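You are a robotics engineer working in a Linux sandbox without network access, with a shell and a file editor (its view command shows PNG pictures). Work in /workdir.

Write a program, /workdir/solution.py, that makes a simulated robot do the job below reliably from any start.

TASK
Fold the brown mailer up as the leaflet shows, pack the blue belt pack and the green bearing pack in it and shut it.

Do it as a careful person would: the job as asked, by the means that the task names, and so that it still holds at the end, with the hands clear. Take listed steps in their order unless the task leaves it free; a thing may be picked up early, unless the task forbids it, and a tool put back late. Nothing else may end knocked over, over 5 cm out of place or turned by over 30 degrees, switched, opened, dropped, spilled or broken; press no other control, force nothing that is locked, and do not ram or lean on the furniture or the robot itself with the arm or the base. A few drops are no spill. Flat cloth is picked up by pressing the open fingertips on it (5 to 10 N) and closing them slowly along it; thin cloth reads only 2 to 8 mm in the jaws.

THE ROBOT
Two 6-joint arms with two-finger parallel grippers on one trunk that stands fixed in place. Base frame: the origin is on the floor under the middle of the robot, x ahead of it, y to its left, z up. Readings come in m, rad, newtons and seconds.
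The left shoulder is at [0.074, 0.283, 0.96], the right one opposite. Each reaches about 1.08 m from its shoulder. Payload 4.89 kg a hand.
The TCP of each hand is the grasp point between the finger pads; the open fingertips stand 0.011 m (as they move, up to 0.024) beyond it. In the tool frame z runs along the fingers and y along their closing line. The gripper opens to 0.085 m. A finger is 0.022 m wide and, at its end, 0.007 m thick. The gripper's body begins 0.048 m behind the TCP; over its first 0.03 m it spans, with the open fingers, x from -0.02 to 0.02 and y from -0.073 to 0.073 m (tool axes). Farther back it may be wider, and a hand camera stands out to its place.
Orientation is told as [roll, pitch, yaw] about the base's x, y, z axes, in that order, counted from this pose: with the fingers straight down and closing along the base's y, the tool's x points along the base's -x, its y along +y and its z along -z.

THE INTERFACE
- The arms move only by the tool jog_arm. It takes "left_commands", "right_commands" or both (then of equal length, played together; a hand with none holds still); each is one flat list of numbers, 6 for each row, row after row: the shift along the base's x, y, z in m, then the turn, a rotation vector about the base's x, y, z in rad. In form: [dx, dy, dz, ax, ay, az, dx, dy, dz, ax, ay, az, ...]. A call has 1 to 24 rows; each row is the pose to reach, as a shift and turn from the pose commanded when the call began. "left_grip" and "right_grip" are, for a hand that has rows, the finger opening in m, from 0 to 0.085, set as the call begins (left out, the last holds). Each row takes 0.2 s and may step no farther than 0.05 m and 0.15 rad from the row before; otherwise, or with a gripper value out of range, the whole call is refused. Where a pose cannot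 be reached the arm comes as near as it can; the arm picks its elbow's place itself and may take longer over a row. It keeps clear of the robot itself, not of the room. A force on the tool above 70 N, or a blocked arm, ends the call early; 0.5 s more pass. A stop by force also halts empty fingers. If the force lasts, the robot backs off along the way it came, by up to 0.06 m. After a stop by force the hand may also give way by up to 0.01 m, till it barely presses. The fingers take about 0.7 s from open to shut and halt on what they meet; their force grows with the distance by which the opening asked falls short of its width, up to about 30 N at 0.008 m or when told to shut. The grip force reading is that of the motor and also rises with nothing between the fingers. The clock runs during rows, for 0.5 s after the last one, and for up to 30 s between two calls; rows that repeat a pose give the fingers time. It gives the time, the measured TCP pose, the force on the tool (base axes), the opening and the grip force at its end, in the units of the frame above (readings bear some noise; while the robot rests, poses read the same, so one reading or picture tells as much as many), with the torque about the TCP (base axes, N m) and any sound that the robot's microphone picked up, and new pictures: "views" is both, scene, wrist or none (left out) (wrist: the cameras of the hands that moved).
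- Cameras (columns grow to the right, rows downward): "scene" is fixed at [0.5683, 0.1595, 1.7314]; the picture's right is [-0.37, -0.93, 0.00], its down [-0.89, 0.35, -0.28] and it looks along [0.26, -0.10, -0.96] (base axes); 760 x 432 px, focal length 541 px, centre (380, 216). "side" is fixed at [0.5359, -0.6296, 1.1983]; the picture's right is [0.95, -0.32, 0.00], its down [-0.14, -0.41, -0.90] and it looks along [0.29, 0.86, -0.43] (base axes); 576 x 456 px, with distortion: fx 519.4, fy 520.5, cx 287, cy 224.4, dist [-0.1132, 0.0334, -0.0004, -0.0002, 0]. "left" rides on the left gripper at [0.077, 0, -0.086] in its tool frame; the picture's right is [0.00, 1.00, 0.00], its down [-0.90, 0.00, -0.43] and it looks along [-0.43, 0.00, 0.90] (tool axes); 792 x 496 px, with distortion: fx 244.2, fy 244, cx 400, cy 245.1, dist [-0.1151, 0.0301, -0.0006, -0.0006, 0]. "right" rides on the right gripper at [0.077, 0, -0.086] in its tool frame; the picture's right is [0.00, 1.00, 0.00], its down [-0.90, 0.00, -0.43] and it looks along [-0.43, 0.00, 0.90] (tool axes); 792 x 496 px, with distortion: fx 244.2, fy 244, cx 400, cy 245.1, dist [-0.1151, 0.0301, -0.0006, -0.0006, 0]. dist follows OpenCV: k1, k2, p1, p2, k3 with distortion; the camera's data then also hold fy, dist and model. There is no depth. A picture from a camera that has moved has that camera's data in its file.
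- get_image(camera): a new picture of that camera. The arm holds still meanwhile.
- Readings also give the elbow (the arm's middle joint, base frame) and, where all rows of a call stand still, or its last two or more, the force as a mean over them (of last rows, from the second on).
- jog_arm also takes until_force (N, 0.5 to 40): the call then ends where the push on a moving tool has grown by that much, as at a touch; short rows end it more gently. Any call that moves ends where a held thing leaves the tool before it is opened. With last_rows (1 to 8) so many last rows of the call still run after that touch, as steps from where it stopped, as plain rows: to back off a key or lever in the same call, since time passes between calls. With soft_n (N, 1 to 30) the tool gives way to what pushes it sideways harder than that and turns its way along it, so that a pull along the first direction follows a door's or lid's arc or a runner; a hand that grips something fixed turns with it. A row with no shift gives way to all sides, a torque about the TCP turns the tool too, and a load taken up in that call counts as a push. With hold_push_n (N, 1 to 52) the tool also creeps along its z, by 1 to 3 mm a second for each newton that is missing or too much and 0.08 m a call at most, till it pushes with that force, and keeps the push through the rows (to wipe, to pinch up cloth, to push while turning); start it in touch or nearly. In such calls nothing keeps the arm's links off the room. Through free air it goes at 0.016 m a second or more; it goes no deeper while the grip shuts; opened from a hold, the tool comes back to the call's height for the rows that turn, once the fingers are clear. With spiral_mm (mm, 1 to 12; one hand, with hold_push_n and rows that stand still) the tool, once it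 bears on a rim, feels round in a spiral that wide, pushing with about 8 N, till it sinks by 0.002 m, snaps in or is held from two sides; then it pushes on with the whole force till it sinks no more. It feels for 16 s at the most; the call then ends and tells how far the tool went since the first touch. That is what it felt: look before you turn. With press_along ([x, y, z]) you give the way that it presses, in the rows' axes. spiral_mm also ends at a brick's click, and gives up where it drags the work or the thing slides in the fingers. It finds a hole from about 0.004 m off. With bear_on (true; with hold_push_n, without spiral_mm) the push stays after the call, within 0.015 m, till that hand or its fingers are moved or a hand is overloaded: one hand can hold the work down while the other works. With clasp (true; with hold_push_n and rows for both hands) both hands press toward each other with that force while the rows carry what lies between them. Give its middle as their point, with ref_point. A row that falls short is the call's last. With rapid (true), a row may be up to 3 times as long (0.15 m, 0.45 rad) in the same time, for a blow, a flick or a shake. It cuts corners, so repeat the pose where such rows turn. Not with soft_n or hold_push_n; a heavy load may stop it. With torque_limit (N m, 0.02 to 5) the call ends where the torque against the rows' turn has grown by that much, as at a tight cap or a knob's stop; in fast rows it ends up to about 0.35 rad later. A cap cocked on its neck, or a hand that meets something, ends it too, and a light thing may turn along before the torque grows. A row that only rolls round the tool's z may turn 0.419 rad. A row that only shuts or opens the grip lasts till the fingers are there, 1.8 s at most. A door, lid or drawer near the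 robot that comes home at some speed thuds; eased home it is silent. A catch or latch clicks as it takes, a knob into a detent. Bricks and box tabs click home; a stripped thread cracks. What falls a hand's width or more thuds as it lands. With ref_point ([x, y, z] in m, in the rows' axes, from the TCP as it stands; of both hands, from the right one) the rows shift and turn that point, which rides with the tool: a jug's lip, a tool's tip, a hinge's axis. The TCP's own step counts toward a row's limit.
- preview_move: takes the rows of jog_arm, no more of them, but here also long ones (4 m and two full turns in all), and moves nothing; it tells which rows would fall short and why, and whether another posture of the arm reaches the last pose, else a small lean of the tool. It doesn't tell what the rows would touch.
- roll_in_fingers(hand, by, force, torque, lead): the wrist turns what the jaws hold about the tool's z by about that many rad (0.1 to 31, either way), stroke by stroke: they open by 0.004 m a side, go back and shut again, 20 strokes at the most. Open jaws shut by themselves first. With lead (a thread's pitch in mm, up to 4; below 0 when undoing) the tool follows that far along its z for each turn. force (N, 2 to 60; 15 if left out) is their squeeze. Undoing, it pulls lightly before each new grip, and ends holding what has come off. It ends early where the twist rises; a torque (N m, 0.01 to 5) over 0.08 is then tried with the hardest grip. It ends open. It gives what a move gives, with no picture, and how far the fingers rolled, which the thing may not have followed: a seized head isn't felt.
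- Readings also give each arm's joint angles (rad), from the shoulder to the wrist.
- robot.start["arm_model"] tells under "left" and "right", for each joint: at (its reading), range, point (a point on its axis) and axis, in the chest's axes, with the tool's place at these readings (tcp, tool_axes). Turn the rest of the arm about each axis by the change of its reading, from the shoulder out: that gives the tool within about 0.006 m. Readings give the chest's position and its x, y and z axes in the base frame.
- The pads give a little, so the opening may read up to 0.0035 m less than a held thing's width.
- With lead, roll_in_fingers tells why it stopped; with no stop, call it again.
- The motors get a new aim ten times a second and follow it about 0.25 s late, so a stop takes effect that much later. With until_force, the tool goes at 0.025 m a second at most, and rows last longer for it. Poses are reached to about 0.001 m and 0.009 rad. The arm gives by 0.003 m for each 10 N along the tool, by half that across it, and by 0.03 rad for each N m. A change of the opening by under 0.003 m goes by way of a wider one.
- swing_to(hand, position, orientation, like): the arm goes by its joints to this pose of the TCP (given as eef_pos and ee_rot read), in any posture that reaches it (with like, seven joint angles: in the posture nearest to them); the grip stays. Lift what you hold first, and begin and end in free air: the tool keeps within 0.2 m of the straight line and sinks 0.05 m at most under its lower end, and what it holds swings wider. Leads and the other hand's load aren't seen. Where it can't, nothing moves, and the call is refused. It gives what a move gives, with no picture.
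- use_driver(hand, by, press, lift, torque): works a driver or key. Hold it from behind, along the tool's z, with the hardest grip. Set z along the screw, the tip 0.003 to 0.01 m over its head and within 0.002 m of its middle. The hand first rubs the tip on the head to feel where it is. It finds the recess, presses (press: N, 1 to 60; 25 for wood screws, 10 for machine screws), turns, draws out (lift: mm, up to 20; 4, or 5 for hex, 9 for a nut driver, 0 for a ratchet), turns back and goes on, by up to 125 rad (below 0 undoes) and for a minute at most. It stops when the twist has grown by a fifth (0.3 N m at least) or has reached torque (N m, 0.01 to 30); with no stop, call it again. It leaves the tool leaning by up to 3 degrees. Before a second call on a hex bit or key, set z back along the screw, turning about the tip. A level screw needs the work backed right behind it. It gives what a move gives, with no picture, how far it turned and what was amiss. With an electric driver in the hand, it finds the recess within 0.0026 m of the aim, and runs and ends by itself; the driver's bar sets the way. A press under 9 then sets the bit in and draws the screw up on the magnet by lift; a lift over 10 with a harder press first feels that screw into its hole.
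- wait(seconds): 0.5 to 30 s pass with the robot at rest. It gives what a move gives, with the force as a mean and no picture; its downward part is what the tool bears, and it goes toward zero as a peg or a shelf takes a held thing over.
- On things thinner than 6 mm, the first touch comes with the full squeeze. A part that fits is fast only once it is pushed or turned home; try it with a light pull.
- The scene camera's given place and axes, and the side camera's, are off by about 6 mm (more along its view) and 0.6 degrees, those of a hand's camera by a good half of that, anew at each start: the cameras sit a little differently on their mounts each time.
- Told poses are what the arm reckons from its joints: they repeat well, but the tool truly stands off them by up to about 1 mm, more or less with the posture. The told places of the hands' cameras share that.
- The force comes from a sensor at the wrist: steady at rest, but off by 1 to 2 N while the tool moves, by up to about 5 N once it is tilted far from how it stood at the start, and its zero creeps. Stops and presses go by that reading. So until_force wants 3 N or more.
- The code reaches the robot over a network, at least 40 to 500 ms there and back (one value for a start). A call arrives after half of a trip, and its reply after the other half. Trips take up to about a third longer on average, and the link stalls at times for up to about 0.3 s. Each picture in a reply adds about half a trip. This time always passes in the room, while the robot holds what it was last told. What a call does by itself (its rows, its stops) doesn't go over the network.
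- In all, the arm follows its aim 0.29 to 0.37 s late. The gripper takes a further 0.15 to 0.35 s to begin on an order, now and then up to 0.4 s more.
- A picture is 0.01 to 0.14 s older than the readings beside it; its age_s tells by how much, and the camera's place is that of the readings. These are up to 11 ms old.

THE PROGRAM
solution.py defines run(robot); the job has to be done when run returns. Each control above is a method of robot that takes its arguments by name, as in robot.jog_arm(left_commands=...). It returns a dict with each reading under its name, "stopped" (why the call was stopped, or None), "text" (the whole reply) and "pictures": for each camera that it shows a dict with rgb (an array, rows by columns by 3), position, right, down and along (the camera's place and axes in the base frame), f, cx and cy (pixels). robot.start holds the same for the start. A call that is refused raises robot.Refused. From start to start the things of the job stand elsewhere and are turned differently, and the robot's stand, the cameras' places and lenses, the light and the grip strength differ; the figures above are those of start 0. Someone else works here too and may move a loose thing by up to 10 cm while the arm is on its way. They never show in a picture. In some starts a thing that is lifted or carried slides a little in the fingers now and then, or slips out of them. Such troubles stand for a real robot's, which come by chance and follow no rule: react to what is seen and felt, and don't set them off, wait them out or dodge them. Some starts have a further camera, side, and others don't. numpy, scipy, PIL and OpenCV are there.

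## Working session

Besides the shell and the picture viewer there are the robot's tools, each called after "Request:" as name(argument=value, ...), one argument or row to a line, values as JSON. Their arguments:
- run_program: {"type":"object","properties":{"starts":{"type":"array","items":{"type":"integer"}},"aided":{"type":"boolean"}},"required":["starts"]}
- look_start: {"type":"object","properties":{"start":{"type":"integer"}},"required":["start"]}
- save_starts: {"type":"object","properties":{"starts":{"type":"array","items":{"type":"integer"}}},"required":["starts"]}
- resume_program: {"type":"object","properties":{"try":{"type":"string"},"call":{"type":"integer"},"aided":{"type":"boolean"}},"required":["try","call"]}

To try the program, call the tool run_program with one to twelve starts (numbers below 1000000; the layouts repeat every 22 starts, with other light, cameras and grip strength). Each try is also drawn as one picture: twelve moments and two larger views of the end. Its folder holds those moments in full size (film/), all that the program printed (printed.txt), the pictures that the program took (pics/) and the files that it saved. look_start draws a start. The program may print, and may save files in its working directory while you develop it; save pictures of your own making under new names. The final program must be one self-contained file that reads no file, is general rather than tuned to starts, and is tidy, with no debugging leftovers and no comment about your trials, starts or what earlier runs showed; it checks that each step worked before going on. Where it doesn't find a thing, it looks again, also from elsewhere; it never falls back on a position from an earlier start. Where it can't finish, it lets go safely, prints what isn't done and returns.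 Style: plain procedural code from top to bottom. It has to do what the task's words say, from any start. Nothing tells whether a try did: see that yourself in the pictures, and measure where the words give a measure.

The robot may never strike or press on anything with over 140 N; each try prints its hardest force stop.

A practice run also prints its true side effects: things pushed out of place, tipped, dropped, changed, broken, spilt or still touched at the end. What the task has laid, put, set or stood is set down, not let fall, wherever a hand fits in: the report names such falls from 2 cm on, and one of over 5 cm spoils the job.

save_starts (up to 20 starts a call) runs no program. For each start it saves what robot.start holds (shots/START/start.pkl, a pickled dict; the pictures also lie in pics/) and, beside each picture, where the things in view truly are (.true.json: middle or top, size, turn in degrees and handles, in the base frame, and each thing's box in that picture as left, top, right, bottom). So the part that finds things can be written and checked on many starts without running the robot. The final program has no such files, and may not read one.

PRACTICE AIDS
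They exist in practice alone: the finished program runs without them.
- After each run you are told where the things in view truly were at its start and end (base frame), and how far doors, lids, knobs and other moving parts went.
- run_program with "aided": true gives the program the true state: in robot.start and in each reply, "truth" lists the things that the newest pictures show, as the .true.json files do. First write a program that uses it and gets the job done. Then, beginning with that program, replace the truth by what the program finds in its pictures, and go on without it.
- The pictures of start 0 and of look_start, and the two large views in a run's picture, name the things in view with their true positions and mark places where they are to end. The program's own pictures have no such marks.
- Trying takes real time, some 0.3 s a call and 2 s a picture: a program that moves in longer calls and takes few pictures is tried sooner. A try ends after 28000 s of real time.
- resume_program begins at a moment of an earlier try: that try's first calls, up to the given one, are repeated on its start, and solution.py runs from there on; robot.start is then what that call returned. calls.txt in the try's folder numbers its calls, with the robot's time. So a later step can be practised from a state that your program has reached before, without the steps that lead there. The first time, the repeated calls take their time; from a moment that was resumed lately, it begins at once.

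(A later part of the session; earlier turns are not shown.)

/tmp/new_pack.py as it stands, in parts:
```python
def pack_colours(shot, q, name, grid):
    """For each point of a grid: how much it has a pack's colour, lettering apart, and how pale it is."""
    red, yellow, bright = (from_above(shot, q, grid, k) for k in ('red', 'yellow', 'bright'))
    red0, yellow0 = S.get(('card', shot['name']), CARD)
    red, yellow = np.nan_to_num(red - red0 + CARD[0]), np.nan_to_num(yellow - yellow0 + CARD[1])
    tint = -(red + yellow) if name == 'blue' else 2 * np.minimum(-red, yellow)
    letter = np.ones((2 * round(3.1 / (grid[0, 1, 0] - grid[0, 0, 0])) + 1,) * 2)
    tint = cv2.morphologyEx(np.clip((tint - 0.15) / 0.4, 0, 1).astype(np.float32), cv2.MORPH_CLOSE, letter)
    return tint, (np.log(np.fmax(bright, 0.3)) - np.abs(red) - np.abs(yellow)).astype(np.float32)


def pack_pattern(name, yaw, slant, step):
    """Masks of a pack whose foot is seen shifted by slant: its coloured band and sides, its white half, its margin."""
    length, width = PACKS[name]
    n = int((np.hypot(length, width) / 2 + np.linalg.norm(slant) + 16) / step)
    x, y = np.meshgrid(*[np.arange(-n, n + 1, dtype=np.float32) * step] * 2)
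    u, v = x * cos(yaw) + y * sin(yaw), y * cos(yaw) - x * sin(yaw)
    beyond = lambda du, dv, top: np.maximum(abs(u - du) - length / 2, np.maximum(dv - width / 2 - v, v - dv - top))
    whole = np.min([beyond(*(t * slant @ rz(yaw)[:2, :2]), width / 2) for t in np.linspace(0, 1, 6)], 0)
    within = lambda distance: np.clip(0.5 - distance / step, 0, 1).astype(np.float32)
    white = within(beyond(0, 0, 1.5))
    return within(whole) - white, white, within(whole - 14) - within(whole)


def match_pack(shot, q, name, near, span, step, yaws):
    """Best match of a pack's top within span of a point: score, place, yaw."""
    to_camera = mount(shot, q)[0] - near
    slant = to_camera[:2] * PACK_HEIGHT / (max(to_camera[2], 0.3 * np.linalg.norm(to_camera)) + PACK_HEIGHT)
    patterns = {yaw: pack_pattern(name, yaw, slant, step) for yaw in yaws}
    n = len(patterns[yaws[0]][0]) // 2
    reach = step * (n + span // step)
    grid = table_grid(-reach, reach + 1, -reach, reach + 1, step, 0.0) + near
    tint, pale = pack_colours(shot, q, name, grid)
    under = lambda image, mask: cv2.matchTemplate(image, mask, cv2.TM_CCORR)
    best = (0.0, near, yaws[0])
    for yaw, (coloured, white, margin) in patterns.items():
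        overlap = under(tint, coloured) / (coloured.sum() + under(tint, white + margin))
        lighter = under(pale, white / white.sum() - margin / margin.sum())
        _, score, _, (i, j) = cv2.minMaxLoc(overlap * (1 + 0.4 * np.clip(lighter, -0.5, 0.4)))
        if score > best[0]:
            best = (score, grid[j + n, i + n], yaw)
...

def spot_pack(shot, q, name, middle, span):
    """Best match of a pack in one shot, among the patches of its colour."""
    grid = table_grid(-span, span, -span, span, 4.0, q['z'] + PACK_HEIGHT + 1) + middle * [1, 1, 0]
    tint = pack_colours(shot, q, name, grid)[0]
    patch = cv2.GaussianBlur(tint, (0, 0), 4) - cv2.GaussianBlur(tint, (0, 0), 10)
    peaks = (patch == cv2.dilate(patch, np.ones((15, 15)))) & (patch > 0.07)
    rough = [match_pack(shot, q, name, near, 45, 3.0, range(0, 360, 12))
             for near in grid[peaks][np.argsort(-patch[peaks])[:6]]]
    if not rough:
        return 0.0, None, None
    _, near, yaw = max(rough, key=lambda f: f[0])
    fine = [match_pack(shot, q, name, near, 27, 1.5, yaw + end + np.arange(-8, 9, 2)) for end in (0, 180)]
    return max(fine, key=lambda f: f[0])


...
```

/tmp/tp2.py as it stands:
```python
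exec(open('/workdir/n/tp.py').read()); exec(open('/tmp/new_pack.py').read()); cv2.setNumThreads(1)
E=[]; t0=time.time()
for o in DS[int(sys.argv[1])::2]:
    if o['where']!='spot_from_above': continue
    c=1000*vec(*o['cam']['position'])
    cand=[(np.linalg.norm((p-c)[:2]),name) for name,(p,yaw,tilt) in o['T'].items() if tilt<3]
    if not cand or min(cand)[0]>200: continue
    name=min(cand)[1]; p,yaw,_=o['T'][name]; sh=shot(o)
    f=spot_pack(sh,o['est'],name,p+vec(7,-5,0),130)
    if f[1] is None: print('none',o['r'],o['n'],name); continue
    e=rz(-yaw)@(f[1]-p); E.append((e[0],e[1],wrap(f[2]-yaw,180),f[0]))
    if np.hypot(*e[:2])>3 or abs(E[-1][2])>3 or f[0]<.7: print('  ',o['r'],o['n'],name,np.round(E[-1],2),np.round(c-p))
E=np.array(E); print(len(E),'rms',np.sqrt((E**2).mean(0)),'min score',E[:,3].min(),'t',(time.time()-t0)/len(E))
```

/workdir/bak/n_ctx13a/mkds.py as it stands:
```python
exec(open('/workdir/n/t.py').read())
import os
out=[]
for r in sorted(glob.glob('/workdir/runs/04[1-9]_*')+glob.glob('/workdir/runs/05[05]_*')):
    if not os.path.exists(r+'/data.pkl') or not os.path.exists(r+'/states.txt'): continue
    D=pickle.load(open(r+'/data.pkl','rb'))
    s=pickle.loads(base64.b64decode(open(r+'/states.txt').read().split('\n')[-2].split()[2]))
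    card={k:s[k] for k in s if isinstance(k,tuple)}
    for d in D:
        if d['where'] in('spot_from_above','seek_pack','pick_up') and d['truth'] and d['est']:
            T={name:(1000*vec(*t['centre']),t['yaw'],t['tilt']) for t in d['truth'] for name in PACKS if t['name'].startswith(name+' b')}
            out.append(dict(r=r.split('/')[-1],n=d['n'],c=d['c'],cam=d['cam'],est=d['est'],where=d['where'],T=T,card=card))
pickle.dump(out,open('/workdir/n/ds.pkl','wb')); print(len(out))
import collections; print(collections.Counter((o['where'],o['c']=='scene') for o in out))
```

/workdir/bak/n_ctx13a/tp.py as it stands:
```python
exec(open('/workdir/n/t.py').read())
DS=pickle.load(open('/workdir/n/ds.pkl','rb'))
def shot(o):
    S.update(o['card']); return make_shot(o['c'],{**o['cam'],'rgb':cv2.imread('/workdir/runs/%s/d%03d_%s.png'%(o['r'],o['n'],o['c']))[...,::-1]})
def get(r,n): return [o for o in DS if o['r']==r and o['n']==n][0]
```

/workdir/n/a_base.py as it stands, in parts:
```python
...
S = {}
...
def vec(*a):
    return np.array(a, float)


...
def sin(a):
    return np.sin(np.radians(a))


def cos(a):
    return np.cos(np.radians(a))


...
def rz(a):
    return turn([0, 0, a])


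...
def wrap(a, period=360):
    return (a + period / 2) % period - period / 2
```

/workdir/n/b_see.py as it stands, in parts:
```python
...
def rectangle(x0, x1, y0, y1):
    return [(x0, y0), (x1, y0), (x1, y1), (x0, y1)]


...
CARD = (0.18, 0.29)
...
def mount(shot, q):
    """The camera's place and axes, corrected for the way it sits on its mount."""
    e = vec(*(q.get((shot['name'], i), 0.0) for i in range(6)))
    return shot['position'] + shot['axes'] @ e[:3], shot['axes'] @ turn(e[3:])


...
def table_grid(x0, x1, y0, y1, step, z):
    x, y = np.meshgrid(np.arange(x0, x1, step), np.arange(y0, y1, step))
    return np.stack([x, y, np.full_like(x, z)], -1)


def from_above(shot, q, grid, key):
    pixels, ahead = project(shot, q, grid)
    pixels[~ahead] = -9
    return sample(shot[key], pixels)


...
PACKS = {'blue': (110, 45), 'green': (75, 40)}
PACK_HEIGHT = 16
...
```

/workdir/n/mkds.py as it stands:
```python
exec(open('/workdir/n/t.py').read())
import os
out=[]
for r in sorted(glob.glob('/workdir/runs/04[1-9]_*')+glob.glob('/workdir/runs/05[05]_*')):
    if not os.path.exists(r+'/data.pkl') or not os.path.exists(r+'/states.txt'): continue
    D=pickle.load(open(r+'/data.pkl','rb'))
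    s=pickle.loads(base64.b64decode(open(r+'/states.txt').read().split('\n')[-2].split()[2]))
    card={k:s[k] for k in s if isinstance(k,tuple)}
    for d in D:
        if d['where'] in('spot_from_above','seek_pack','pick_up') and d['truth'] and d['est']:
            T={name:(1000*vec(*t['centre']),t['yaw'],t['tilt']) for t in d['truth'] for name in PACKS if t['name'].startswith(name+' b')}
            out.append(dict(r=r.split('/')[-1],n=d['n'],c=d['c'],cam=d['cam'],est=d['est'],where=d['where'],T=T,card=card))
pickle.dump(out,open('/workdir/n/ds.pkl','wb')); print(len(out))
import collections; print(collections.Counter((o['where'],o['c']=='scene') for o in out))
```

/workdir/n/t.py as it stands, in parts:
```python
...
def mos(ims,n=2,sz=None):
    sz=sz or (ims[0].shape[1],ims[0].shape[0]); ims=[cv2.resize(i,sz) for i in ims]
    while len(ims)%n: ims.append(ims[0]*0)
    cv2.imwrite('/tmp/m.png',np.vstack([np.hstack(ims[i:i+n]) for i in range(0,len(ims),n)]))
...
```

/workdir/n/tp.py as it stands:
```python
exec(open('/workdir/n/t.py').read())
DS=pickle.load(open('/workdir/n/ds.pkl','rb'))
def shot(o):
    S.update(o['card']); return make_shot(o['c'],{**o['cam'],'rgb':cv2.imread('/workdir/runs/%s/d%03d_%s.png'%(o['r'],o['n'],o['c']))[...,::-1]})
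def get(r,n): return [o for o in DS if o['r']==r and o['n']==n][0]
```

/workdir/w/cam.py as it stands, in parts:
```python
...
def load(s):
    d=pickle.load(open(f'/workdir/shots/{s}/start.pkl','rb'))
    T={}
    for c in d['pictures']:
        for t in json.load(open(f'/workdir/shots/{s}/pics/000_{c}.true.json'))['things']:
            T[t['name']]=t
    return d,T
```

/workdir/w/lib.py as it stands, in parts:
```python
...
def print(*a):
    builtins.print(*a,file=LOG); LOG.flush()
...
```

View /tmp/m.png

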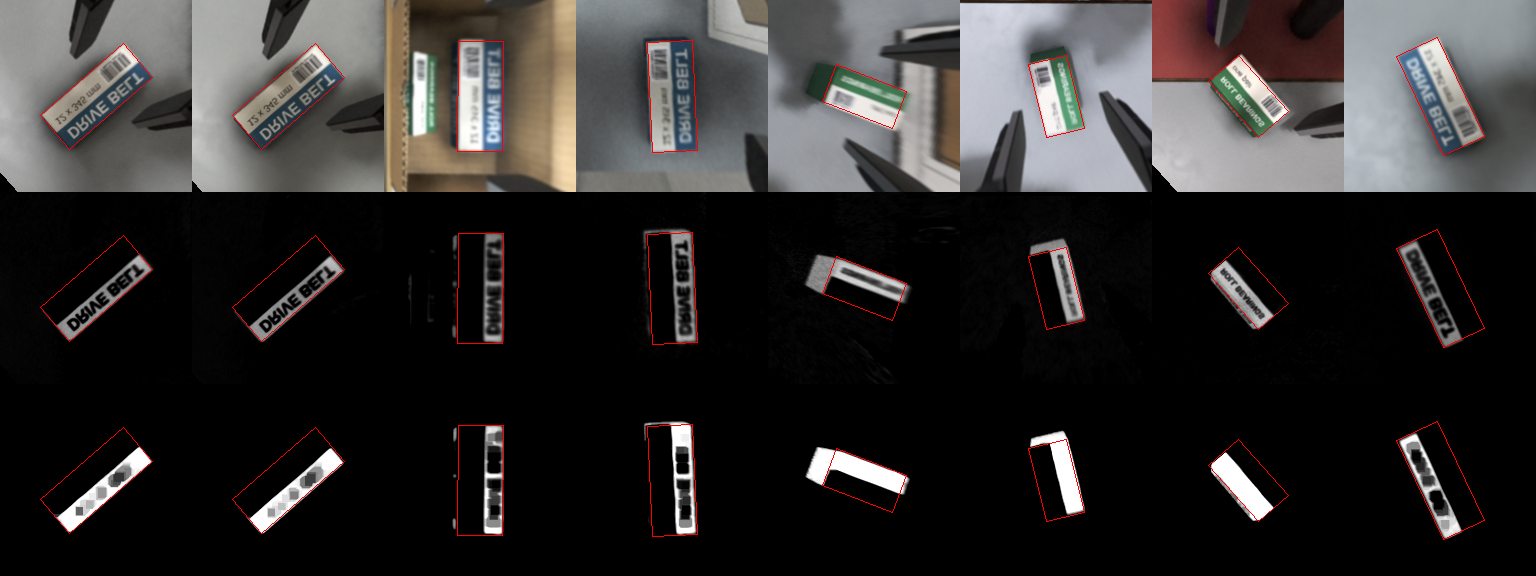

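```bash
cd /workdir; python3 - <<'E'
s=open('/tmp/new_pack.py').read()
a=s.index('def pack_colours'); b=s.index('def spot_pack')
s='''def pack_colours(shot, q, name, grid):
    """For each point of a grid: how much it has a pack's colour, lettering apart, and how pale it is."""
    red, yellow, bright = (from_above(shot, q, grid, k) for k in ('red', 'yellow', 'bright'))
    red0, yellow0 = S.get(('card', shot['name']), CARD)
    red, yellow = np.nan_to_num(red - red0 + CARD[0]), np.nan_to_num(yellow - yellow0 + CARD[1])
    tint = -(red + yellow) if name == 'blue' else 1.5 * np.minimum(-red, yellow)
    letter = cv2.getStructuringElement(cv2.MORPH_ELLIPSE, (2 * int(7 / (grid[0, 1, 0] - grid[0, 0, 0])) + 1,) * 2)
    tint = cv2.morphologyEx(np.clip((tint - 0.12) / 0.22, 0, 1).astype(np.float32), cv2.MORPH_CLOSE, letter)
    return tint, (np.log(np.fmax(bright, 0.3)) - np.abs(red) - np.abs(yellow)).astype(np.float32)


def pack_pattern(name, yaw, eye, step):
    """Masks of a pack seen from eye: its coloured band and sides, the white half of its top, and a margin."""
    length, width = PACKS[name]
    u0, v0, height = eye @ rz(yaw)
    depth = PACK_HEIGHT / max(height, 0.3 * np.linalg.norm(eye))
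    n = int((np.hypot(length, width) / 2 + depth * np.hypot(*eye[:2]) + 16) / step)
    x, y = np.meshgrid(*[np.arange(-n, n + 1) * step] * 2)
    u, v = x * cos(yaw) + y * sin(yaw), y * cos(yaw) - x * sin(yaw)
    beyond = lambda u, v, top: np.maximum(abs(u) - length / 2, np.maximum(-width / 2 - v, v - top))
    whole = np.min([beyond(u + t * (u - u0), v + t * (v - v0), width / 2) for t in np.linspace(0, depth, 6)], 0)
    within = lambda distance: np.clip(0.5 - distance / step, 0, 1).astype(np.float32)
    white = within(beyond(u, v, 1.5))
    return within(whole) - white, white, within(whole - 14) - within(whole)


def match_pack(shot, q, name, near, span, step, yaws):
    """Best match of a pack's top within span of a point: score, place, yaw."""
    patterns = {yaw: pack_pattern(name, yaw, mount(shot, q)[0] - near, step) for yaw in yaws}
    n = len(patterns[yaws[0]][0]) // 2
    reach = step * (n + span // step)
    grid = table_grid(-reach, reach + 1, -reach, reach + 1, step, 0.0) + near
    tint, pale = pack_colours(shot, q, name, grid)
    under = lambda image, mask: cv2.matchTemplate(image, mask, cv2.TM_CCORR)
    best = (0.0, near, yaws[0])
    for yaw, (coloured, white, margin) in patterns.items():
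        overlap = under(tint, coloured) / (coloured.sum() + under(tint, white + margin))
        lighter = under(pale, white / white.sum() - margin / margin.sum())
        _, score, _, (i, j) = cv2.minMaxLoc(overlap * (1 + 0.4 * np.clip(lighter, -0.5, 0.4)))
        if score > best[0]:
            best = (score, grid[j + n, i + n], yaw)
    return best


'''+s[b:]
open('/tmp/new_pack.py','w').write(s)
E
timeout 280 python3 /tmp/tp2.py 0 > /tmp/o0 & timeout 280 python3 /tmp/tp2.py 1 >/tmp/o1; wait; cat /tmp/o0 /tmp/o1
```

```text
   042_start18 189 green [-3.63  0.26  0.    0.9 ] [-21.  75. 207.]
   042_start7 176 green [ 3.39 -2.18  1.    1.02] [  1.  77. 129.]
   042_start8 175 green [-0.3  -5.38  1.    0.94] [-121.  -53.   89.]
   042_start8 190 green [-1.24 -3.84 -1.    0.92] [-73. -34. 129.]
   047_start23 169 green [-1.77 -3.06  0.    0.89] [-29.  76. 208.]
   047_start26 171 green [ 3.2  -0.02  1.    0.82] [-54.  56. 207.]
   047_start39 168 green [-0.57 -3.15  1.    1.06] [-57.  46. 208.]
   050_start9 183 blue [ 3.03  0.29 -1.    1.06] [-18. -80. 140.]
   055_start141 205 blue [-0.19 -3.16 -1.    1.07] [-26. -74. 141.]
127 rms [1.34 1.19 0.79 1.  ] min score 0.748989999294281 t 0.21472424784983238
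   042_start18 176 green [-4.34 -1.55  1.    1.05] [-150.  -57.   80.]
   042_start18 191 green [-2.99  0.56  0.    0.95] [-21.  72. 129.]
   042_start19 186 green [-4.58 -0.53  0.    1.04] [-133.  -85.   96.]
   042_start8 173 green [ 0.12 -4.47  1.    0.95] [-145.  -73.  160.]
   042_start8 188 green [-0.81 -2.93 -1.    0.88] [-74. -33. 208.]
   043_start16 190 green [-3.87 -0.53  0.    0.99] [-109.  -68.   90.]
   043_start16 204 green [-3.88 -0.46 -1.    0.94] [-68. -39. 129.]
   047_start23 171 green [-0.85 -3.43  0.    0.93] [-27.  76. 131.]
   047_start27 178 green [-2.55 -2.18  0.    1.02] [ -28. -104.  114.]
   047_start30 169 green [-2.29 -6.1  -1.    0.96] [-130.  -52.   71.]
   047_start30 183 green [-2.6  -3.2  -1.    0.93] [-73. -29. 129.]
   047_start39 170 green [ 1.16 -3.63  1.    1.06] [-53.  49. 129.]
   055_start141 203 blue [ 1.39 -3.25 -1.    1.06] [-22. -74. 219.]
128 rms [1.49 1.35 0.78 1.  ] min score 0.7087840437889099 t 0.20655637048184872
```

```bash
cd /workdir; sed -i "s/'seek_pack','pick_up')/'seek_pack','pick_up','survey','find_blank')/; s/ and d\['truth'\] and d\['est'\]:/ and d['truth']:/; s/est=d\['est'\]/est=d['est'] if d['where'] not in('survey','find_blank') else s['mailer']/" n/mkds.py; timeout 100 python3 n/mkds.py
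cat > /tmp/tp3.py <<'E'
exec(open('/workdir/n/tp.py').read()); exec(open('/tmp/new_pack.py').read()); cv2.setNumThreads(1)
R=[]; t0=time.time()
runs=sorted({o['r'] for o in DS})[int(sys.argv[1])::2]
for o in DS:
    if o['r'] not in runs or o['where']=='spot_from_above' or (o['r']<'047' and o['where'] in('survey','find_blank')): continue
    if time.time()-t0>250: print('cut at',o['r']); break
    sh=shot(o); q=o['est']
    for name in PACKS:
        f=spot_pack(sh,q,name,vec(q['x'],q['y'],0)+rz(q['yaw'])@vec(0,100,0),450)
        t=o['T'].get(name); e=np.linalg.norm((f[1]-t[0])[:2]) if t and f[1] is not None else -1
        R.append((o['r'],o['n'],o['where'],o['c'],name,f[0],e,f[1],t and wrap((f[2] or 0)-t[1],180)))
pickle.dump(R,open('/tmp/R%s.pkl'%sys.argv[1],'wb')); print(len(R),time.time()-t0)
E
timeout 300 python3 /tmp/tp3.py 0 & timeout 300 python3 /tmp/tp3.py 1; wait
python3 - <<'E'
import pickle,numpy as np
R=pickle.load(open('/tmp/R0.pkl','rb'))+pickle.load(open('/tmp/R1.pkl','rb'))
for w in('seek_pack','survey','find_blank'):
  for name in('blue','green'):
    A=[r for r in R if r[2]==w and r[4]==name]
    h=lambda L:np.histogram([r[5] for r in L],np.arange(0,1.3,.1))[0]
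    print(w,name,'\n  good',h([r for r in A if 0<=r[6]<8]),'\n  near',h([r for r in A if 8<=r[6]<60]),'\n  fals',h([r for r in A if r[6]>=60]),'\n  notr',h([r for r in A if r[6]<0]))
for r in R:
    if r[5]>.55 and not 0<=r[6]<12 and r[2]=='seek_pack' or r[5]>.6 and not 0<=r[6]<25: print(*r[:5],'%.2f %.0f'%r[5:7],np.round(r[7]),r[8])
E
```

```text
812
Counter({('seek_pack', False): 306, ('spot_from_above', False): 258, ('survey', False): 188, ('find_blank', True): 47, ('pick_up', False): 12, ('seek_pack', True): 1})
390 76.4986207485199
438 85.6391830444336
seek_pack blue 
  good [  0   0   0   1   1   1   2 134  59  38   1   0] 
  near [ 2  2  0  0  1  0  1  6 19 39  0  0] 
  fals [0 0 0 0 0 0 0 0 0 0 0 0] 
  notr [0 0 0 0 0 0 0 0 0 0 0 0]
seek_pack green 
  good [ 0  0  1  1  4  6 11 19 46 53 14  0] 
  near [ 1  6  2  2  0  6  5  1 20  0  0  0] 
  fals [ 0  0  0  0 33  3  4  5  0  0  0  0] 
  notr [64  0  0  0  0  0  0  0  0  0  0  0]
survey blue 
  good [ 0  0  1  0  0  1  2  2  7 10 14  0] 
  near [0 1 0 0 0 0 0 1 2 0 0 0] 
  fals [4 5 4 6 1 0 0 0 0 0 0 0] 
  notr [15  0  0  0  0  0  0  0  0  0  0  0]
survey green 
  good [ 0  0  0  1  0  1  0  4 13  3  3  0] 
  near [0 0 1 2 1 1 1 0 0 0 0 0] 
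  fals [ 1  1  0  0  3  6 11  1  0  0  0  0] 
  notr [22  0  0  0  0  0  0  0  0  0  0  0]
find_blank blue 
  good [0 0 0 0 0 0 0 1 1 1 2 0] 
  near [0 0 0 0 0 0 0 2 2 4 5 0] 
  fals [0 0 0 0 0 1 0 0 0 0 0 0] 
  notr [0 0 0 0 0 0 0 0 0 0 0 0]
find_blank green 
  good [0 0 0 0 0 0 0 3 3 2 0 0] 
  near [0 0 0 0 0 0 1 1 4 5 0 0] 
  fals [0 0 0 0 0 0 0 0 0 0 0 0] 
  notr [0 0 0 0 0 0 0 0 0 0 0 0]
041_start0 163 seek_pack right green 0.59 26 [ 780. -199.  757.] -10.0
041_start0 177 seek_pack right green 0.59 27 [ 779. -200.  757.] -10.0
041_start0 185 seek_pack right green 0.60 27 [ 779. -200.  757.] -10.0
041_start0 187 seek_pack right green 0.60 27 [ 779. -200.  757.] -10.0
041_start0 193 seek_pack scene blue 0.85 14 [695. 133. 757.] 0.0
041_start3 210 seek_pack left green 0.87 23 [679. 101. 757.] 0.0
041_start3 211 seek_pack right green 0.87 24 [679. 109. 757.] 0.0
043_start0 183 seek_pack left green 0.57 13 [635.  95. 757.] -1.0
043_start0 212 seek_pack right green 0.83 25 [673. 112. 757.] -2.0
043_start14 156 seek_pack right blue 0.77 24 [674. 179. 757.] -1.0
043_start14 168 seek_pack right blue 0.74 25 [704. 180. 757.] -3.0
043_start14 168 seek_pack right green 0.69 12 [ 800. -112.  757.] -1.0
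043_start16 213 seek_pack left green 0.83 25 [727. 185. 757.] 1.0
043_start16 214 seek_pack right green 0.79 26 [724. 200. 757.] -1.0
043_start2 196 seek_pack left green 0.86 26 [682. 136. 757.] 0.0
043_start2 197 seek_pack right green 0.87 25 [682. 144. 757.] 0.0
047_start23 180 seek_pack left green 0.86 25 [684. 113. 757.] 0.0
047_start26 195 seek_pack left green 0.86 23 [678.  39. 757.] 1.0
047_start26 196 seek_pack right green 0.85 24 [680.  48. 757.] -1.0
047_start29 3 survey left green 0.60 275 [ 804. -402.  757.] -87.0
047_start29 166 seek_pack right green 0.68 24 [ 914. -127.  757.] -1.0
047_start29 174 seek_pack right green 0.69 24 [ 914. -127.  757.] -1.0
047_start32 3 survey left green 0.65 313 [ 789. -444.  757.] -19.0
050_start34 3 survey left green 0.76 372 [1148.  190.  757.] -86.0
050_start34 6 survey left green 0.63 368 [1142.  186.  757.] -50.0
050_start34 7 survey right green 0.66 423 [1185.  145.  757.] -22.0
050_start34 185 seek_pack right green 0.75 272 [1053.  149.  757.] 9.0
050_start34 193 seek_pack right green 0.75 272 [1053.  149.  757.] 9.0
055_start137 3 survey left green 0.68 285 [ 809. -319.  757.] 10.0
055_start144 7 survey right green 0.61 433 [1185.  121.  757.] 60.0
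055_start144 194 seek_pack right green 0.62 300 [1110.  194.  757.] 22.0
055_start144 202 seek_pack right green 0.62 300 [1110.  194.  757.] 22.0
041_start11 216 seek_pack right green 0.83 26 [683. 166. 757.] -2.0
042_start18 164 seek_pack right blue 0.91 12 [734. 186. 757.] -1.0
042_start4 188 seek_pack left green 0.89 22 [679.  66. 757.] 0.0
042_start4 189 seek_pack right green 0.88 23 [680.  74. 757.] 0.0
042_start8 163 seek_pack right blue 0.82 15 [675. 177. 757.] -2.0
042_start8 171 seek_pack right blue 0.81 17 [701. 179. 757.] -2.0
043_start1 181 seek_pack left green 0.86 24 [679. 113. 757.] 0.0
043_start1 182 seek_pack right green 0.85 23 [678. 122. 757.] 0.0
043_start20 158 seek_pack left green 0.61 14 [ 809. -214.  758.] -34.0
043_start20 170 seek_pack left green 0.61 14 [ 809. -214.  758.] -34.0
047_start25 3 survey left green 0.65 250 [ 817. -409.  757.] -3.0
047_start25 182 seek_pack left green 0.87 26 [682.  91. 757.] 1.0
047_start25 183 seek_pack right green 0.84 26 [681. 101. 757.] -1.0
047_start27 159 seek_pack right blue 0.91 14 [677. 176. 756.] 0.0
047_start27 167 seek_pack right blue 0.90 13 [707. 175. 756.] -1.0
047_start27 202 seek_pack right blue 0.90 12 [706. 175. 756.] -1.0
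047_start30 157 seek_pack right blue 0.87 15 [673. 183. 757.] -1.0
047_start30 165 seek_pack right blue 0.87 14 [703. 183. 757.] -2.0
047_start33 199 seek_pack left green 0.85 25 [685. 159. 757.] 1.0
047_start33 200 seek_pack right green 0.85 26 [685. 166. 757.] -1.0
047_start41 3 survey left green 0.64 363 [ 803. -409.  757.] 54.0
050_start9 6 survey left blue 0.72 28 [296. 302. 757.] -1.0
050_start9 7 survey right green 0.61 361 [1155.  190.  757.] -61.0
050_start9 192 seek_pack left green 0.66 429 [1134.   75.  757.] -11.0
050_start9 193 seek_pack right green 0.57 327 [1058.  146.  757.] 17.0
050_start9 200 seek_pack left green 0.65 420 [1128.   81.  757.] -25.0
050_start9 201 seek_pack right green 0.57 328 [1059.  146.  757.] 17.0
050_start9 220 seek_pack left blue 0.73 12 [656.  81. 757.] 0.0
055_start141 6 survey left green 0.63 331 [1138.  217.  757.] -61.0
055_start141 7 survey right green 0.68 328 [1129.  212.  757.] -61.0
055_start141 215 seek_pack left green 0.55 413 [1098.   69.  757.] -37.0
055_start141 216 seek_pack right green 0.74 319 [1055.  153.  757.] -5.0
055_start141 224 seek_pack right green 0.74 319 [1055.  153.  757.] -3.0
055_start141 248 seek_pack right green 0.74 235 [1058.  154.  757.] -3.0
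055_start141 269 seek_pack left green 0.88 25 [620. 106. 757.] 1.0
```

```bash
cd /workdir; cat > /tmp/v.py <<'E'
exec(open('/workdir/n/tp.py').read()); exec(open('/tmp/new_pack.py').read())
ims=[]
for r,n,name,at in eval(sys.argv[1]):
    o=get(r,n); sh=shot(o); p=o['T'][name][0] if at is None else vec(*at,750); q=o['est']
    f=spot_pack(sh,q,name,p,60)
    g=table_grid(p[0]-96,p[0]+96,p[1]-96,p[1]+96,1.,q['z']+17)
    rgb=np.nan_to_num(from_above(sh,q,g,'rgb'))[...,::-1]
    print(r,n,np.round(sh['position']-p),f[0])
    L,W=PACKS[name]; col=[]
    for a in(rgb,np.dstack([pack_colours(sh,q,name,g)[0]*255]*3)):
        a=np.clip(a,0,255).astype(np.uint8).copy(); rect=np.array(rectangle(-L/2,L/2,-W/2,W/2))
        if at is None: cv2.polylines(a,[np.round(rect@rz(o['T'][name][1])[:2,:2].T+96).astype(np.int32)],True,(0,0,255))
        if f[1] is not None: cv2.polylines(a,[np.round(rect@rz(f[2])[:2,:2].T+96+(f[1]-p)[:2]).astype(np.int32)],True,(255,128,0))
        col.append(a)
    ims.append(np.vstack(col))
mos(ims,8)
E
timeout 100 python3 /tmp/v.py "[('041_start3',210,'green',None),('041_start3',211,'green',None),('043_start14',156,'blue',None),('047_start30',157,'blue',None),('047_start29',166,'green',None),('041_start0',163,'green',None),('043_start20',158,'green',None),('050_start9',220,'blue',None),('055_start141',216,'green',(1055,153)),('050_start9',192,'green',(1134,75)),('050_start34',3,'green',(1148,190)),('055_start137',3,'green',(809,-319)),('047_start32',3,'green',(789,-444)),('055_start144',194,'green',(1110,194))]"
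```

```text
041_start3 210 [-70. 197. 235.] 0.856240451335907
041_start3 211 [ -53. -202.  235.] 0.8697190284729004
043_start14 156 [-110. -249.  235.] 0.7698684334754944
047_start30 157 [-107. -235.  234.] 0.8698135018348694
047_start29 166 [-341.   62.  237.] 0.684150755405426
041_start0 163 [-198.   61.  238.] 0.5844035744667053
043_start20 158 [-221.  473.  237.] 0.6093672513961792
050_start9 220 [-96. 214. 235.] 0.7258277535438538
055_start141 216 [-518. -242.  236.] 0.7395746111869812
050_start9 192 [-577.  232.  236.] 0.6623725295066833
050_start34 3 [-651.  149.  267.] 0.7613130211830139
055_start137 3 [-208.  724.  270.] 0.6835505962371826
047_start32 3 [-162.  753.  275.] 0.6519796252250671
055_start144 194 [-577. -284.  236.] 0.6231169104576111
```

View /tmp/m.png

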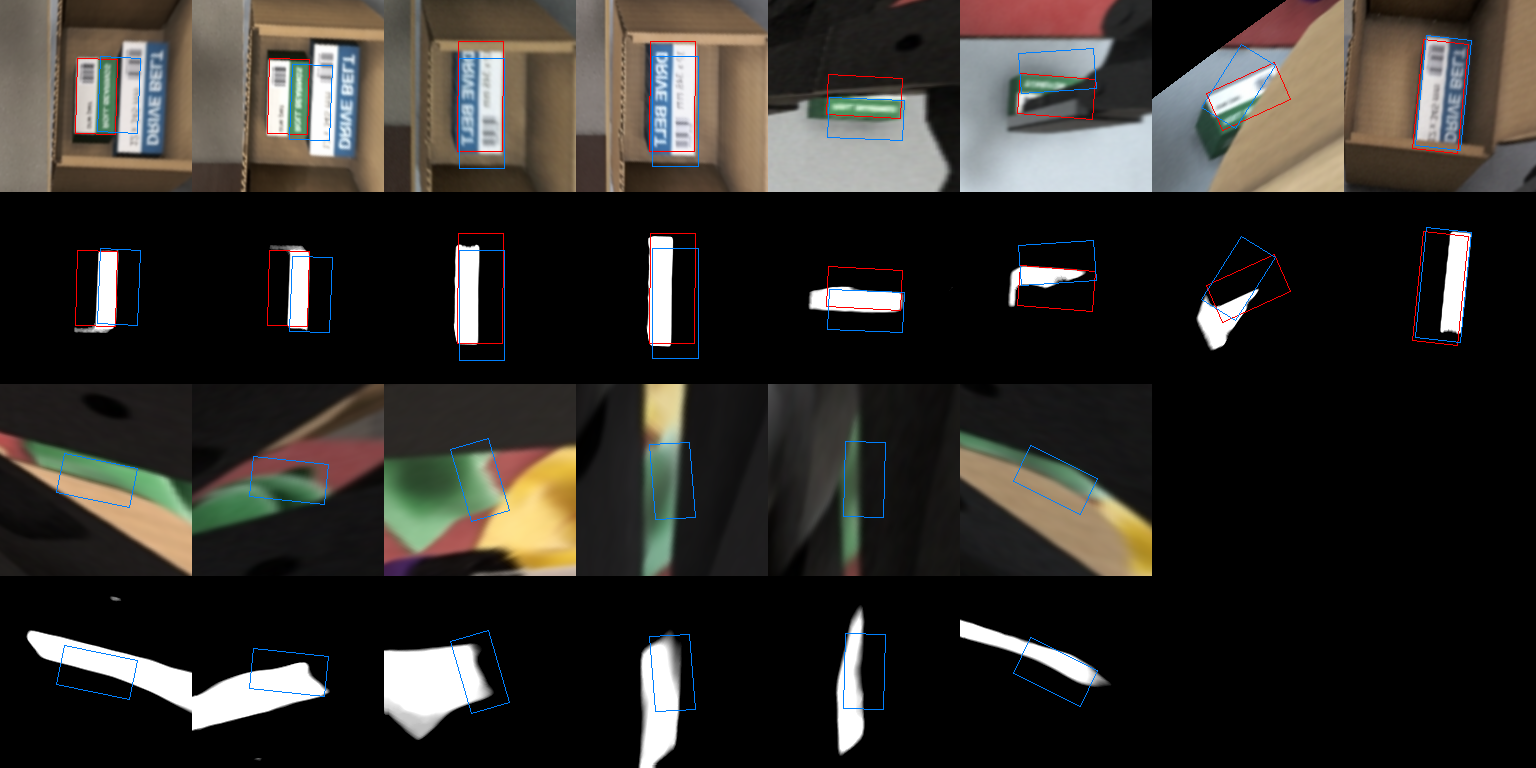

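```bash
cd /workdir; python3 - <<'E'
s=open('/tmp/new_pack.py').read()
def rep(a,b):
    global s
    assert s.count(a)==1,a; s=s.replace(a,b)
rep('''how much it has a pack's colour, lettering apart, and how pale it is."""''','''how much it has a pack's colour, whether it may be white, and how pale it is."""''')
rep('''    return tint, (np.log(np.fmax(bright, 0.3)) - np.abs(red) - np.abs(yellow)).astype(np.float32)
''','''    bright, hue = np.fmax(bright, 0.25), np.abs(red) + np.abs(yellow)
    paper = np.clip(np.minimum(bright - 0.25, 0.45 - hue) / 0.15, 0, 1)
    return tint, paper.astype(np.float32), (np.log(bright) - hue).astype(np.float32)
''')
rep('''its coloured band and sides, the white half of its top, and a margin."""''','''the coloured and the white half of its top, its coloured sides, a margin."""''')
rep('''    white = within(beyond(u, v, 1.5))
    return within(whole) - white, white, within(whole - 14) - within(whole)
''','''    white, top = within(beyond(u, v, 1.5)), within(beyond(u, v, width / 2))
    return top - white, white, within(whole) - top, within(whole - 14) - within(whole)
''')
a=s.index('    tint, pale = pack_colours'); b=s.index('        if score > best[0]')
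s=s[:a]+'''    tint, paper, pale = pack_colours(shot, q, name, grid)
    under = lambda image, mask: cv2.matchTemplate(image, mask, cv2.TM_CCORR)
    best = (0.0, near, yaws[0])
    for yaw, (band, white, sides, margin) in patterns.items():
        on_band, on_sides, astray = under(tint, band), under(tint, sides), under(tint, white + margin)
        overlap = np.maximum((on_band + on_sides) / (band.sum() + sides.sum() + astray),
                             on_band / (band.sum() + on_sides + astray))    # the sides may lie in deep shade
        lighter = under(pale, white / white.sum() - (sides + margin) / (sides + margin).sum())
        whiteness = np.clip(0.4 + under(paper, white / white.sum()), 0, 1) * (1 + 0.25 * np.clip(lighter, -0.5, 1))
        _, score, _, (i, j) = cv2.minMaxLoc(overlap * whiteness)
'''+s[b:]
open('/tmp/new_pack.py','w').write(s)
E
cat > /tmp/sum3.py <<'E'
import pickle,numpy as np
R=pickle.load(open('/tmp/R0.pkl','rb'))+pickle.load(open('/tmp/R1.pkl','rb'))
for w in('seek_pack','survey','find_blank'):
  for name in('blue','green'):
    A=[r for r in R if r[2]==w and r[4]==name]
    h=lambda L:np.histogram([r[5] for r in L],np.arange(0,1.4,.1))[0]
    print(w,name,'\n  good',h([r for r in A if 0<=r[6]<8]),'\n  near',h([r for r in A if 8<=r[6]<60]),'\n  fals',h([r for r in A if r[6]>=60 or r[6]<0]))
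for r in R:
    if r[5]>.55 and not 0<=r[6]<10 and r[2]=='seek_pack' or r[5]>.5 and not 0<=r[6]<25: print(*r[:5],'%.2f %.0f'%r[5:7],np.round(r[7]),r[8])
E
(timeout 300 python3 /tmp/tp3.py 0; timeout 100 python3 /tmp/tp2.py 0 > /tmp/o0) & (timeout 300 python3 /tmp/tp3.py 1;  timeout 100 python3 /tmp/tp2.py 1 > /tmp/o1); wait; python3 /tmp/sum3.py; cat /tmp/o0 /tmp/o1
```

```text
390 102.1754138469696
438 119.6738178730011
seek_pack blue 
  good [  0   0   0   1   0   1   2   0   0  19 118 154   0] 
  near [0 2 2 0 0 1 0 0 1 4 1 1 0] 
  fals [0 0 0 0 0 0 0 0 0 0 0 0 0]
seek_pack green 
  good [ 0  0  0  0  0  3 10 15 19 42 73  3  0] 
  near [ 0  4  3  8 11  3  9  7  1  0  0  0  0] 
  fals [64  0 18  8  1  5  0  0  0  0  0  0  0]
survey blue 
  good [ 0  0  0  0  0  0  0  0  4 12 15  0  0] 
  near [0 1 0 0 0 1 3 1 3 0 0 0 0] 
  fals [19 12  5  0  0  0  0  0  0  0  0  0  0]
survey green 
  good [ 0  0  0  1  0  0  0  1 14  4  1  1  0] 
  near [0 0 1 3 1 4 0 4 2 0 0 0 0] 
  fals [22  1  8  7  1  0  0  0  0  0  0  0  0]
find_blank blue 
  good [0 0 0 0 0 0 0 0 1 3 1 0 0] 
  near [0 0 0 0 0 0 0 1 0 9 3 0 0] 
  fals [0 0 0 0 0 1 0 0 0 0 0 0 0]
find_blank green 
  good [0 0 0 0 0 0 0 0 0 5 3 0 0] 
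  near [0 0 0 0 0 0 0 0 1 9 1 0 0] 
  fals [0 0 0 0 0 0 0 0 0 0 0 0 0]
041_start0 162 seek_pack left green 0.61 52 [ 773. -122.  757.] -12.0
041_start0 163 seek_pack right green 0.72 25 [ 771. -196.  757.] -6.0
041_start0 176 seek_pack left green 0.63 52 [ 771. -122.  757.] -8.0
041_start0 177 seek_pack right green 0.72 24 [ 771. -195.  757.] -2.0
041_start0 184 seek_pack left green 0.62 52 [ 772. -122.  757.] -8.0
041_start0 185 seek_pack right green 0.73 24 [ 771. -195.  757.] -2.0
041_start0 186 seek_pack left green 0.62 52 [ 772. -122.  757.] -8.0
041_start0 187 seek_pack right green 0.73 24 [ 771. -195.  757.] -2.0
041_start0 191 seek_pack left green 0.61 52 [ 772. -122.  757.] -8.0
041_start0 193 seek_pack scene blue 0.96 14 [695. 133. 757.] 0.0
041_start3 162 seek_pack left blue 0.53 42 [860. 320. 757.] -1.0
041_start3 167 seek_pack left blue 0.83 22 [858. 356. 757.] 1.0
043_start0 183 seek_pack left green 0.56 14 [637.  95. 757.] -1.0
043_start0 184 seek_pack right green 0.56 11 [637. 117. 757.] -1.0
043_start10 183 seek_pack left green 0.59 29 [ 690. -119.  757.] -5.0
043_start14 156 seek_pack right green 0.70 12 [ 800. -112.  757.] -1.0
043_start14 168 seek_pack right green 0.69 12 [ 800. -112.  757.] -1.0
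047_start26 1 find_blank scene blue 0.57 213 [737. 519. 757.] 72.0
047_start26 182 seek_pack right green 0.85 21 [ 767. -205.  757.] 1.0
047_start29 166 seek_pack right green 0.75 29 [ 898. -127.  757.] -1.0
047_start29 174 seek_pack right green 0.76 29 [ 898. -127.  757.] -1.0
047_start35 6 survey left blue 0.60 27 [926. 357. 757.] -1.0
047_start40 177 seek_pack left green 0.76 46 [737. -31. 757.] -3.0
050_start34 185 seek_pack right green 0.57 370 [1183.  189.  757.] 21.0
050_start34 193 seek_pack right green 0.56 370 [1183.  189.  757.] 21.0
055_start137 3 survey left green 0.53 56 [902.   8. 757.] 64.0
043_start20 158 seek_pack left green 0.61 14 [ 809. -214.  758.] -34.0
043_start20 170 seek_pack left green 0.62 14 [ 809. -214.  758.] -34.0
047_start25 7 survey right green 0.52 39 [ 876. -128.  757.] 3.0
047_start27 202 seek_pack right blue 0.98 11 [706. 173. 756.] -1.0
047_start30 6 survey left blue 0.64 42 [823. 364. 757.] -1.0
047_start41 7 survey right green 0.55 40 [1059. -107.  757.] -38.0
050_start9 6 survey left blue 0.70 28 [296. 302. 757.] -1.0
050_start9 6 survey left green 0.76 27 [862. 389. 757.] -1.0
050_start9 220 seek_pack left blue 1.06 11 [656.  83. 757.] 0.0
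055_start141 6 survey left green 0.75 29 [862. 386. 757.] -5.0
055_start141 216 seek_pack right green 0.52 374 [1170.  188.  757.] 9.0
055_start141 224 seek_pack right green 0.52 374 [1170.  188.  757.] 9.0
055_start141 248 seek_pack right green 0.51 313 [1170.  188.  757.] 9.0
   042_start15 153 blue [-3.16 -0.54  1.    1.03] [-73. -42. 213.]
   042_start18 189 green [-3.63  0.26  0.    1.02] [-21.  75. 207.]
   042_start19 186 green [-4.58 -0.53  0.    1.05] [-133.  -85.   96.]
   042_start5 175 green [-3.52 -2.42  0.    0.91] [-79.  25. 182.]
   042_start6 158 blue [-3.6   0.17 -1.    1.02] [-69.  38. 135.]
   042_start8 175 green [-0.3  -5.38  1.    0.96] [-121.  -53.   89.]
   042_start8 190 green [-1.15 17.64  1.    0.87] [-73. -34. 129.]
   043_start16 190 green [-3.87 -0.53  0.    1.01] [-109.  -68.   90.]
   043_start16 204 green [-4.14 21.17  1.    0.9 ] [-68. -39. 129.]
   043_start2 186 green [-3.29 20.77  1.    0.91] [ 36.  66. 129.]
   047_start23 171 green [-0.85 -3.43  0.    0.93] [-27.  76. 131.]
   047_start39 168 green [-0.57 -3.15  1.    1.07] [-57.  46. 208.]
   050_start9 183 blue [ 4.48  0.68 -1.    1.04] [-18. -80. 140.]
   055_start141 205 blue [-0.19 -3.16 -1.    1.03] [-26. -74. 141.]
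127 rms [1.68 3.27 0.79 1.  ] min score 0.8725091218948364 t 0.21790379051148423
   042_start18 176 green [-4.34 -1.55  1.    1.08] [-150.  -57.   80.]
   042_start18 191 green [-2.99  0.56  0.    0.97] [-21.  72. 129.]
   042_start5 177 green [-2.78 19.4   0.    0.86] [-77.  25. 129.]
   042_start7 176 green [ 3.39 -2.18  1.    1.  ] [  1.  77. 129.]
   042_start8 173 green [ 0.12 -4.47  1.    0.95] [-145.  -73.  160.]
   042_start8 188 green [ 0.54 -3.56 -1.    0.93] [-74. -33. 208.]
   043_start0 173 green [ 0.11 23.05  0.    0.91] [ -4.  73. 129.]
   043_start15 145 blue [-4.03 -0.05  1.    1.04] [-71. -39. 218.]
   043_start20 149 blue [ 2.83 -2.29  1.    0.99] [-45. -60. 140.]
   047_start23 169 green [-1.77 -3.06  0.    1.03] [-29.  76. 208.]
   047_start26 171 green [ 3.2  -0.02  1.    0.95] [-54.  56. 207.]
   047_start30 169 green [-2.29 -6.1  -1.    0.98] [-130.  -52.   71.]
   047_start30 183 green [-2.51 18.27 -1.    0.87] [-73. -29. 129.]
   047_start35 174 green [-0.17 22.39 -1.    0.86] [-111.  -60.  182.]
   047_start39 170 green [ 1.16 -3.63  1.    1.15] [-53.  49. 129.]
   055_start141 203 blue [ 1.39 -3.25 -1.    1.08] [-22. -74. 219.]
   055_start141 258 green [ 1.21 21.07 -1.    0.95] [-26.  72. 128.]
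128 rms [1.47 4.31 0.78 1.  ] min score 0.8420543074607849 t 0.22444097511470318
```

```bash
cd /workdir; timeout 100 python3 /tmp/v.py "[('042_start8',190,'green',None),('043_start16',204,'green',None),('043_start2',186,'green',None),('042_start5',177,'green',None),('043_start0',173,'green',None),('047_start30',183,'green',None),('047_start35',174,'green',None),('055_start141',258,'green',None),('041_start3',167,'blue',None),('047_start26',182,'green',None),('047_start40',177,'green',None),('050_start9',6,'green',None),('050_start9',220,'blue',None),('047_start27',202,'blue',None),('043_start0',183,'green',None),('041_start0',162,'green',None)]"
```

```text
042_start8 190 [-73. -34. 129.] 0.8884509205818176
043_start16 204 [-68. -39. 129.] 0.9062072038650513
043_start2 186 [ 36.  66. 129.] 0.912067711353302
042_start5 177 [-77.  25. 129.] 0.9100030660629272
043_start0 173 [ -4.  73. 129.] 0.8964020609855652
047_start30 183 [-73. -29. 129.] 0.8798902034759521
047_start35 174 [-111.  -60.  182.] 0.8552044630050659
055_start141 258 [-26.  72. 128.] 0.9582281112670898
041_start3 167 [-249.  -53.  238.] 0.8404234647750854
047_start26 182 [-163.   41.  239.] 0.8490221500396729
047_start40 177 [-99. 423. 239.] 0.6937547326087952
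050_start9 6 [-373. -166.  270.] 0.7574952244758606
050_start9 220 [-96. 214. 235.] 1.0608634948730469
047_start27 202 [-101. -199.  234.] 0.9725706577301025
043_start0 183 [-39. 198. 225.] 0.5529899001121521
041_start0 162 [-192.  483.  239.] 0.6068834066390991
```

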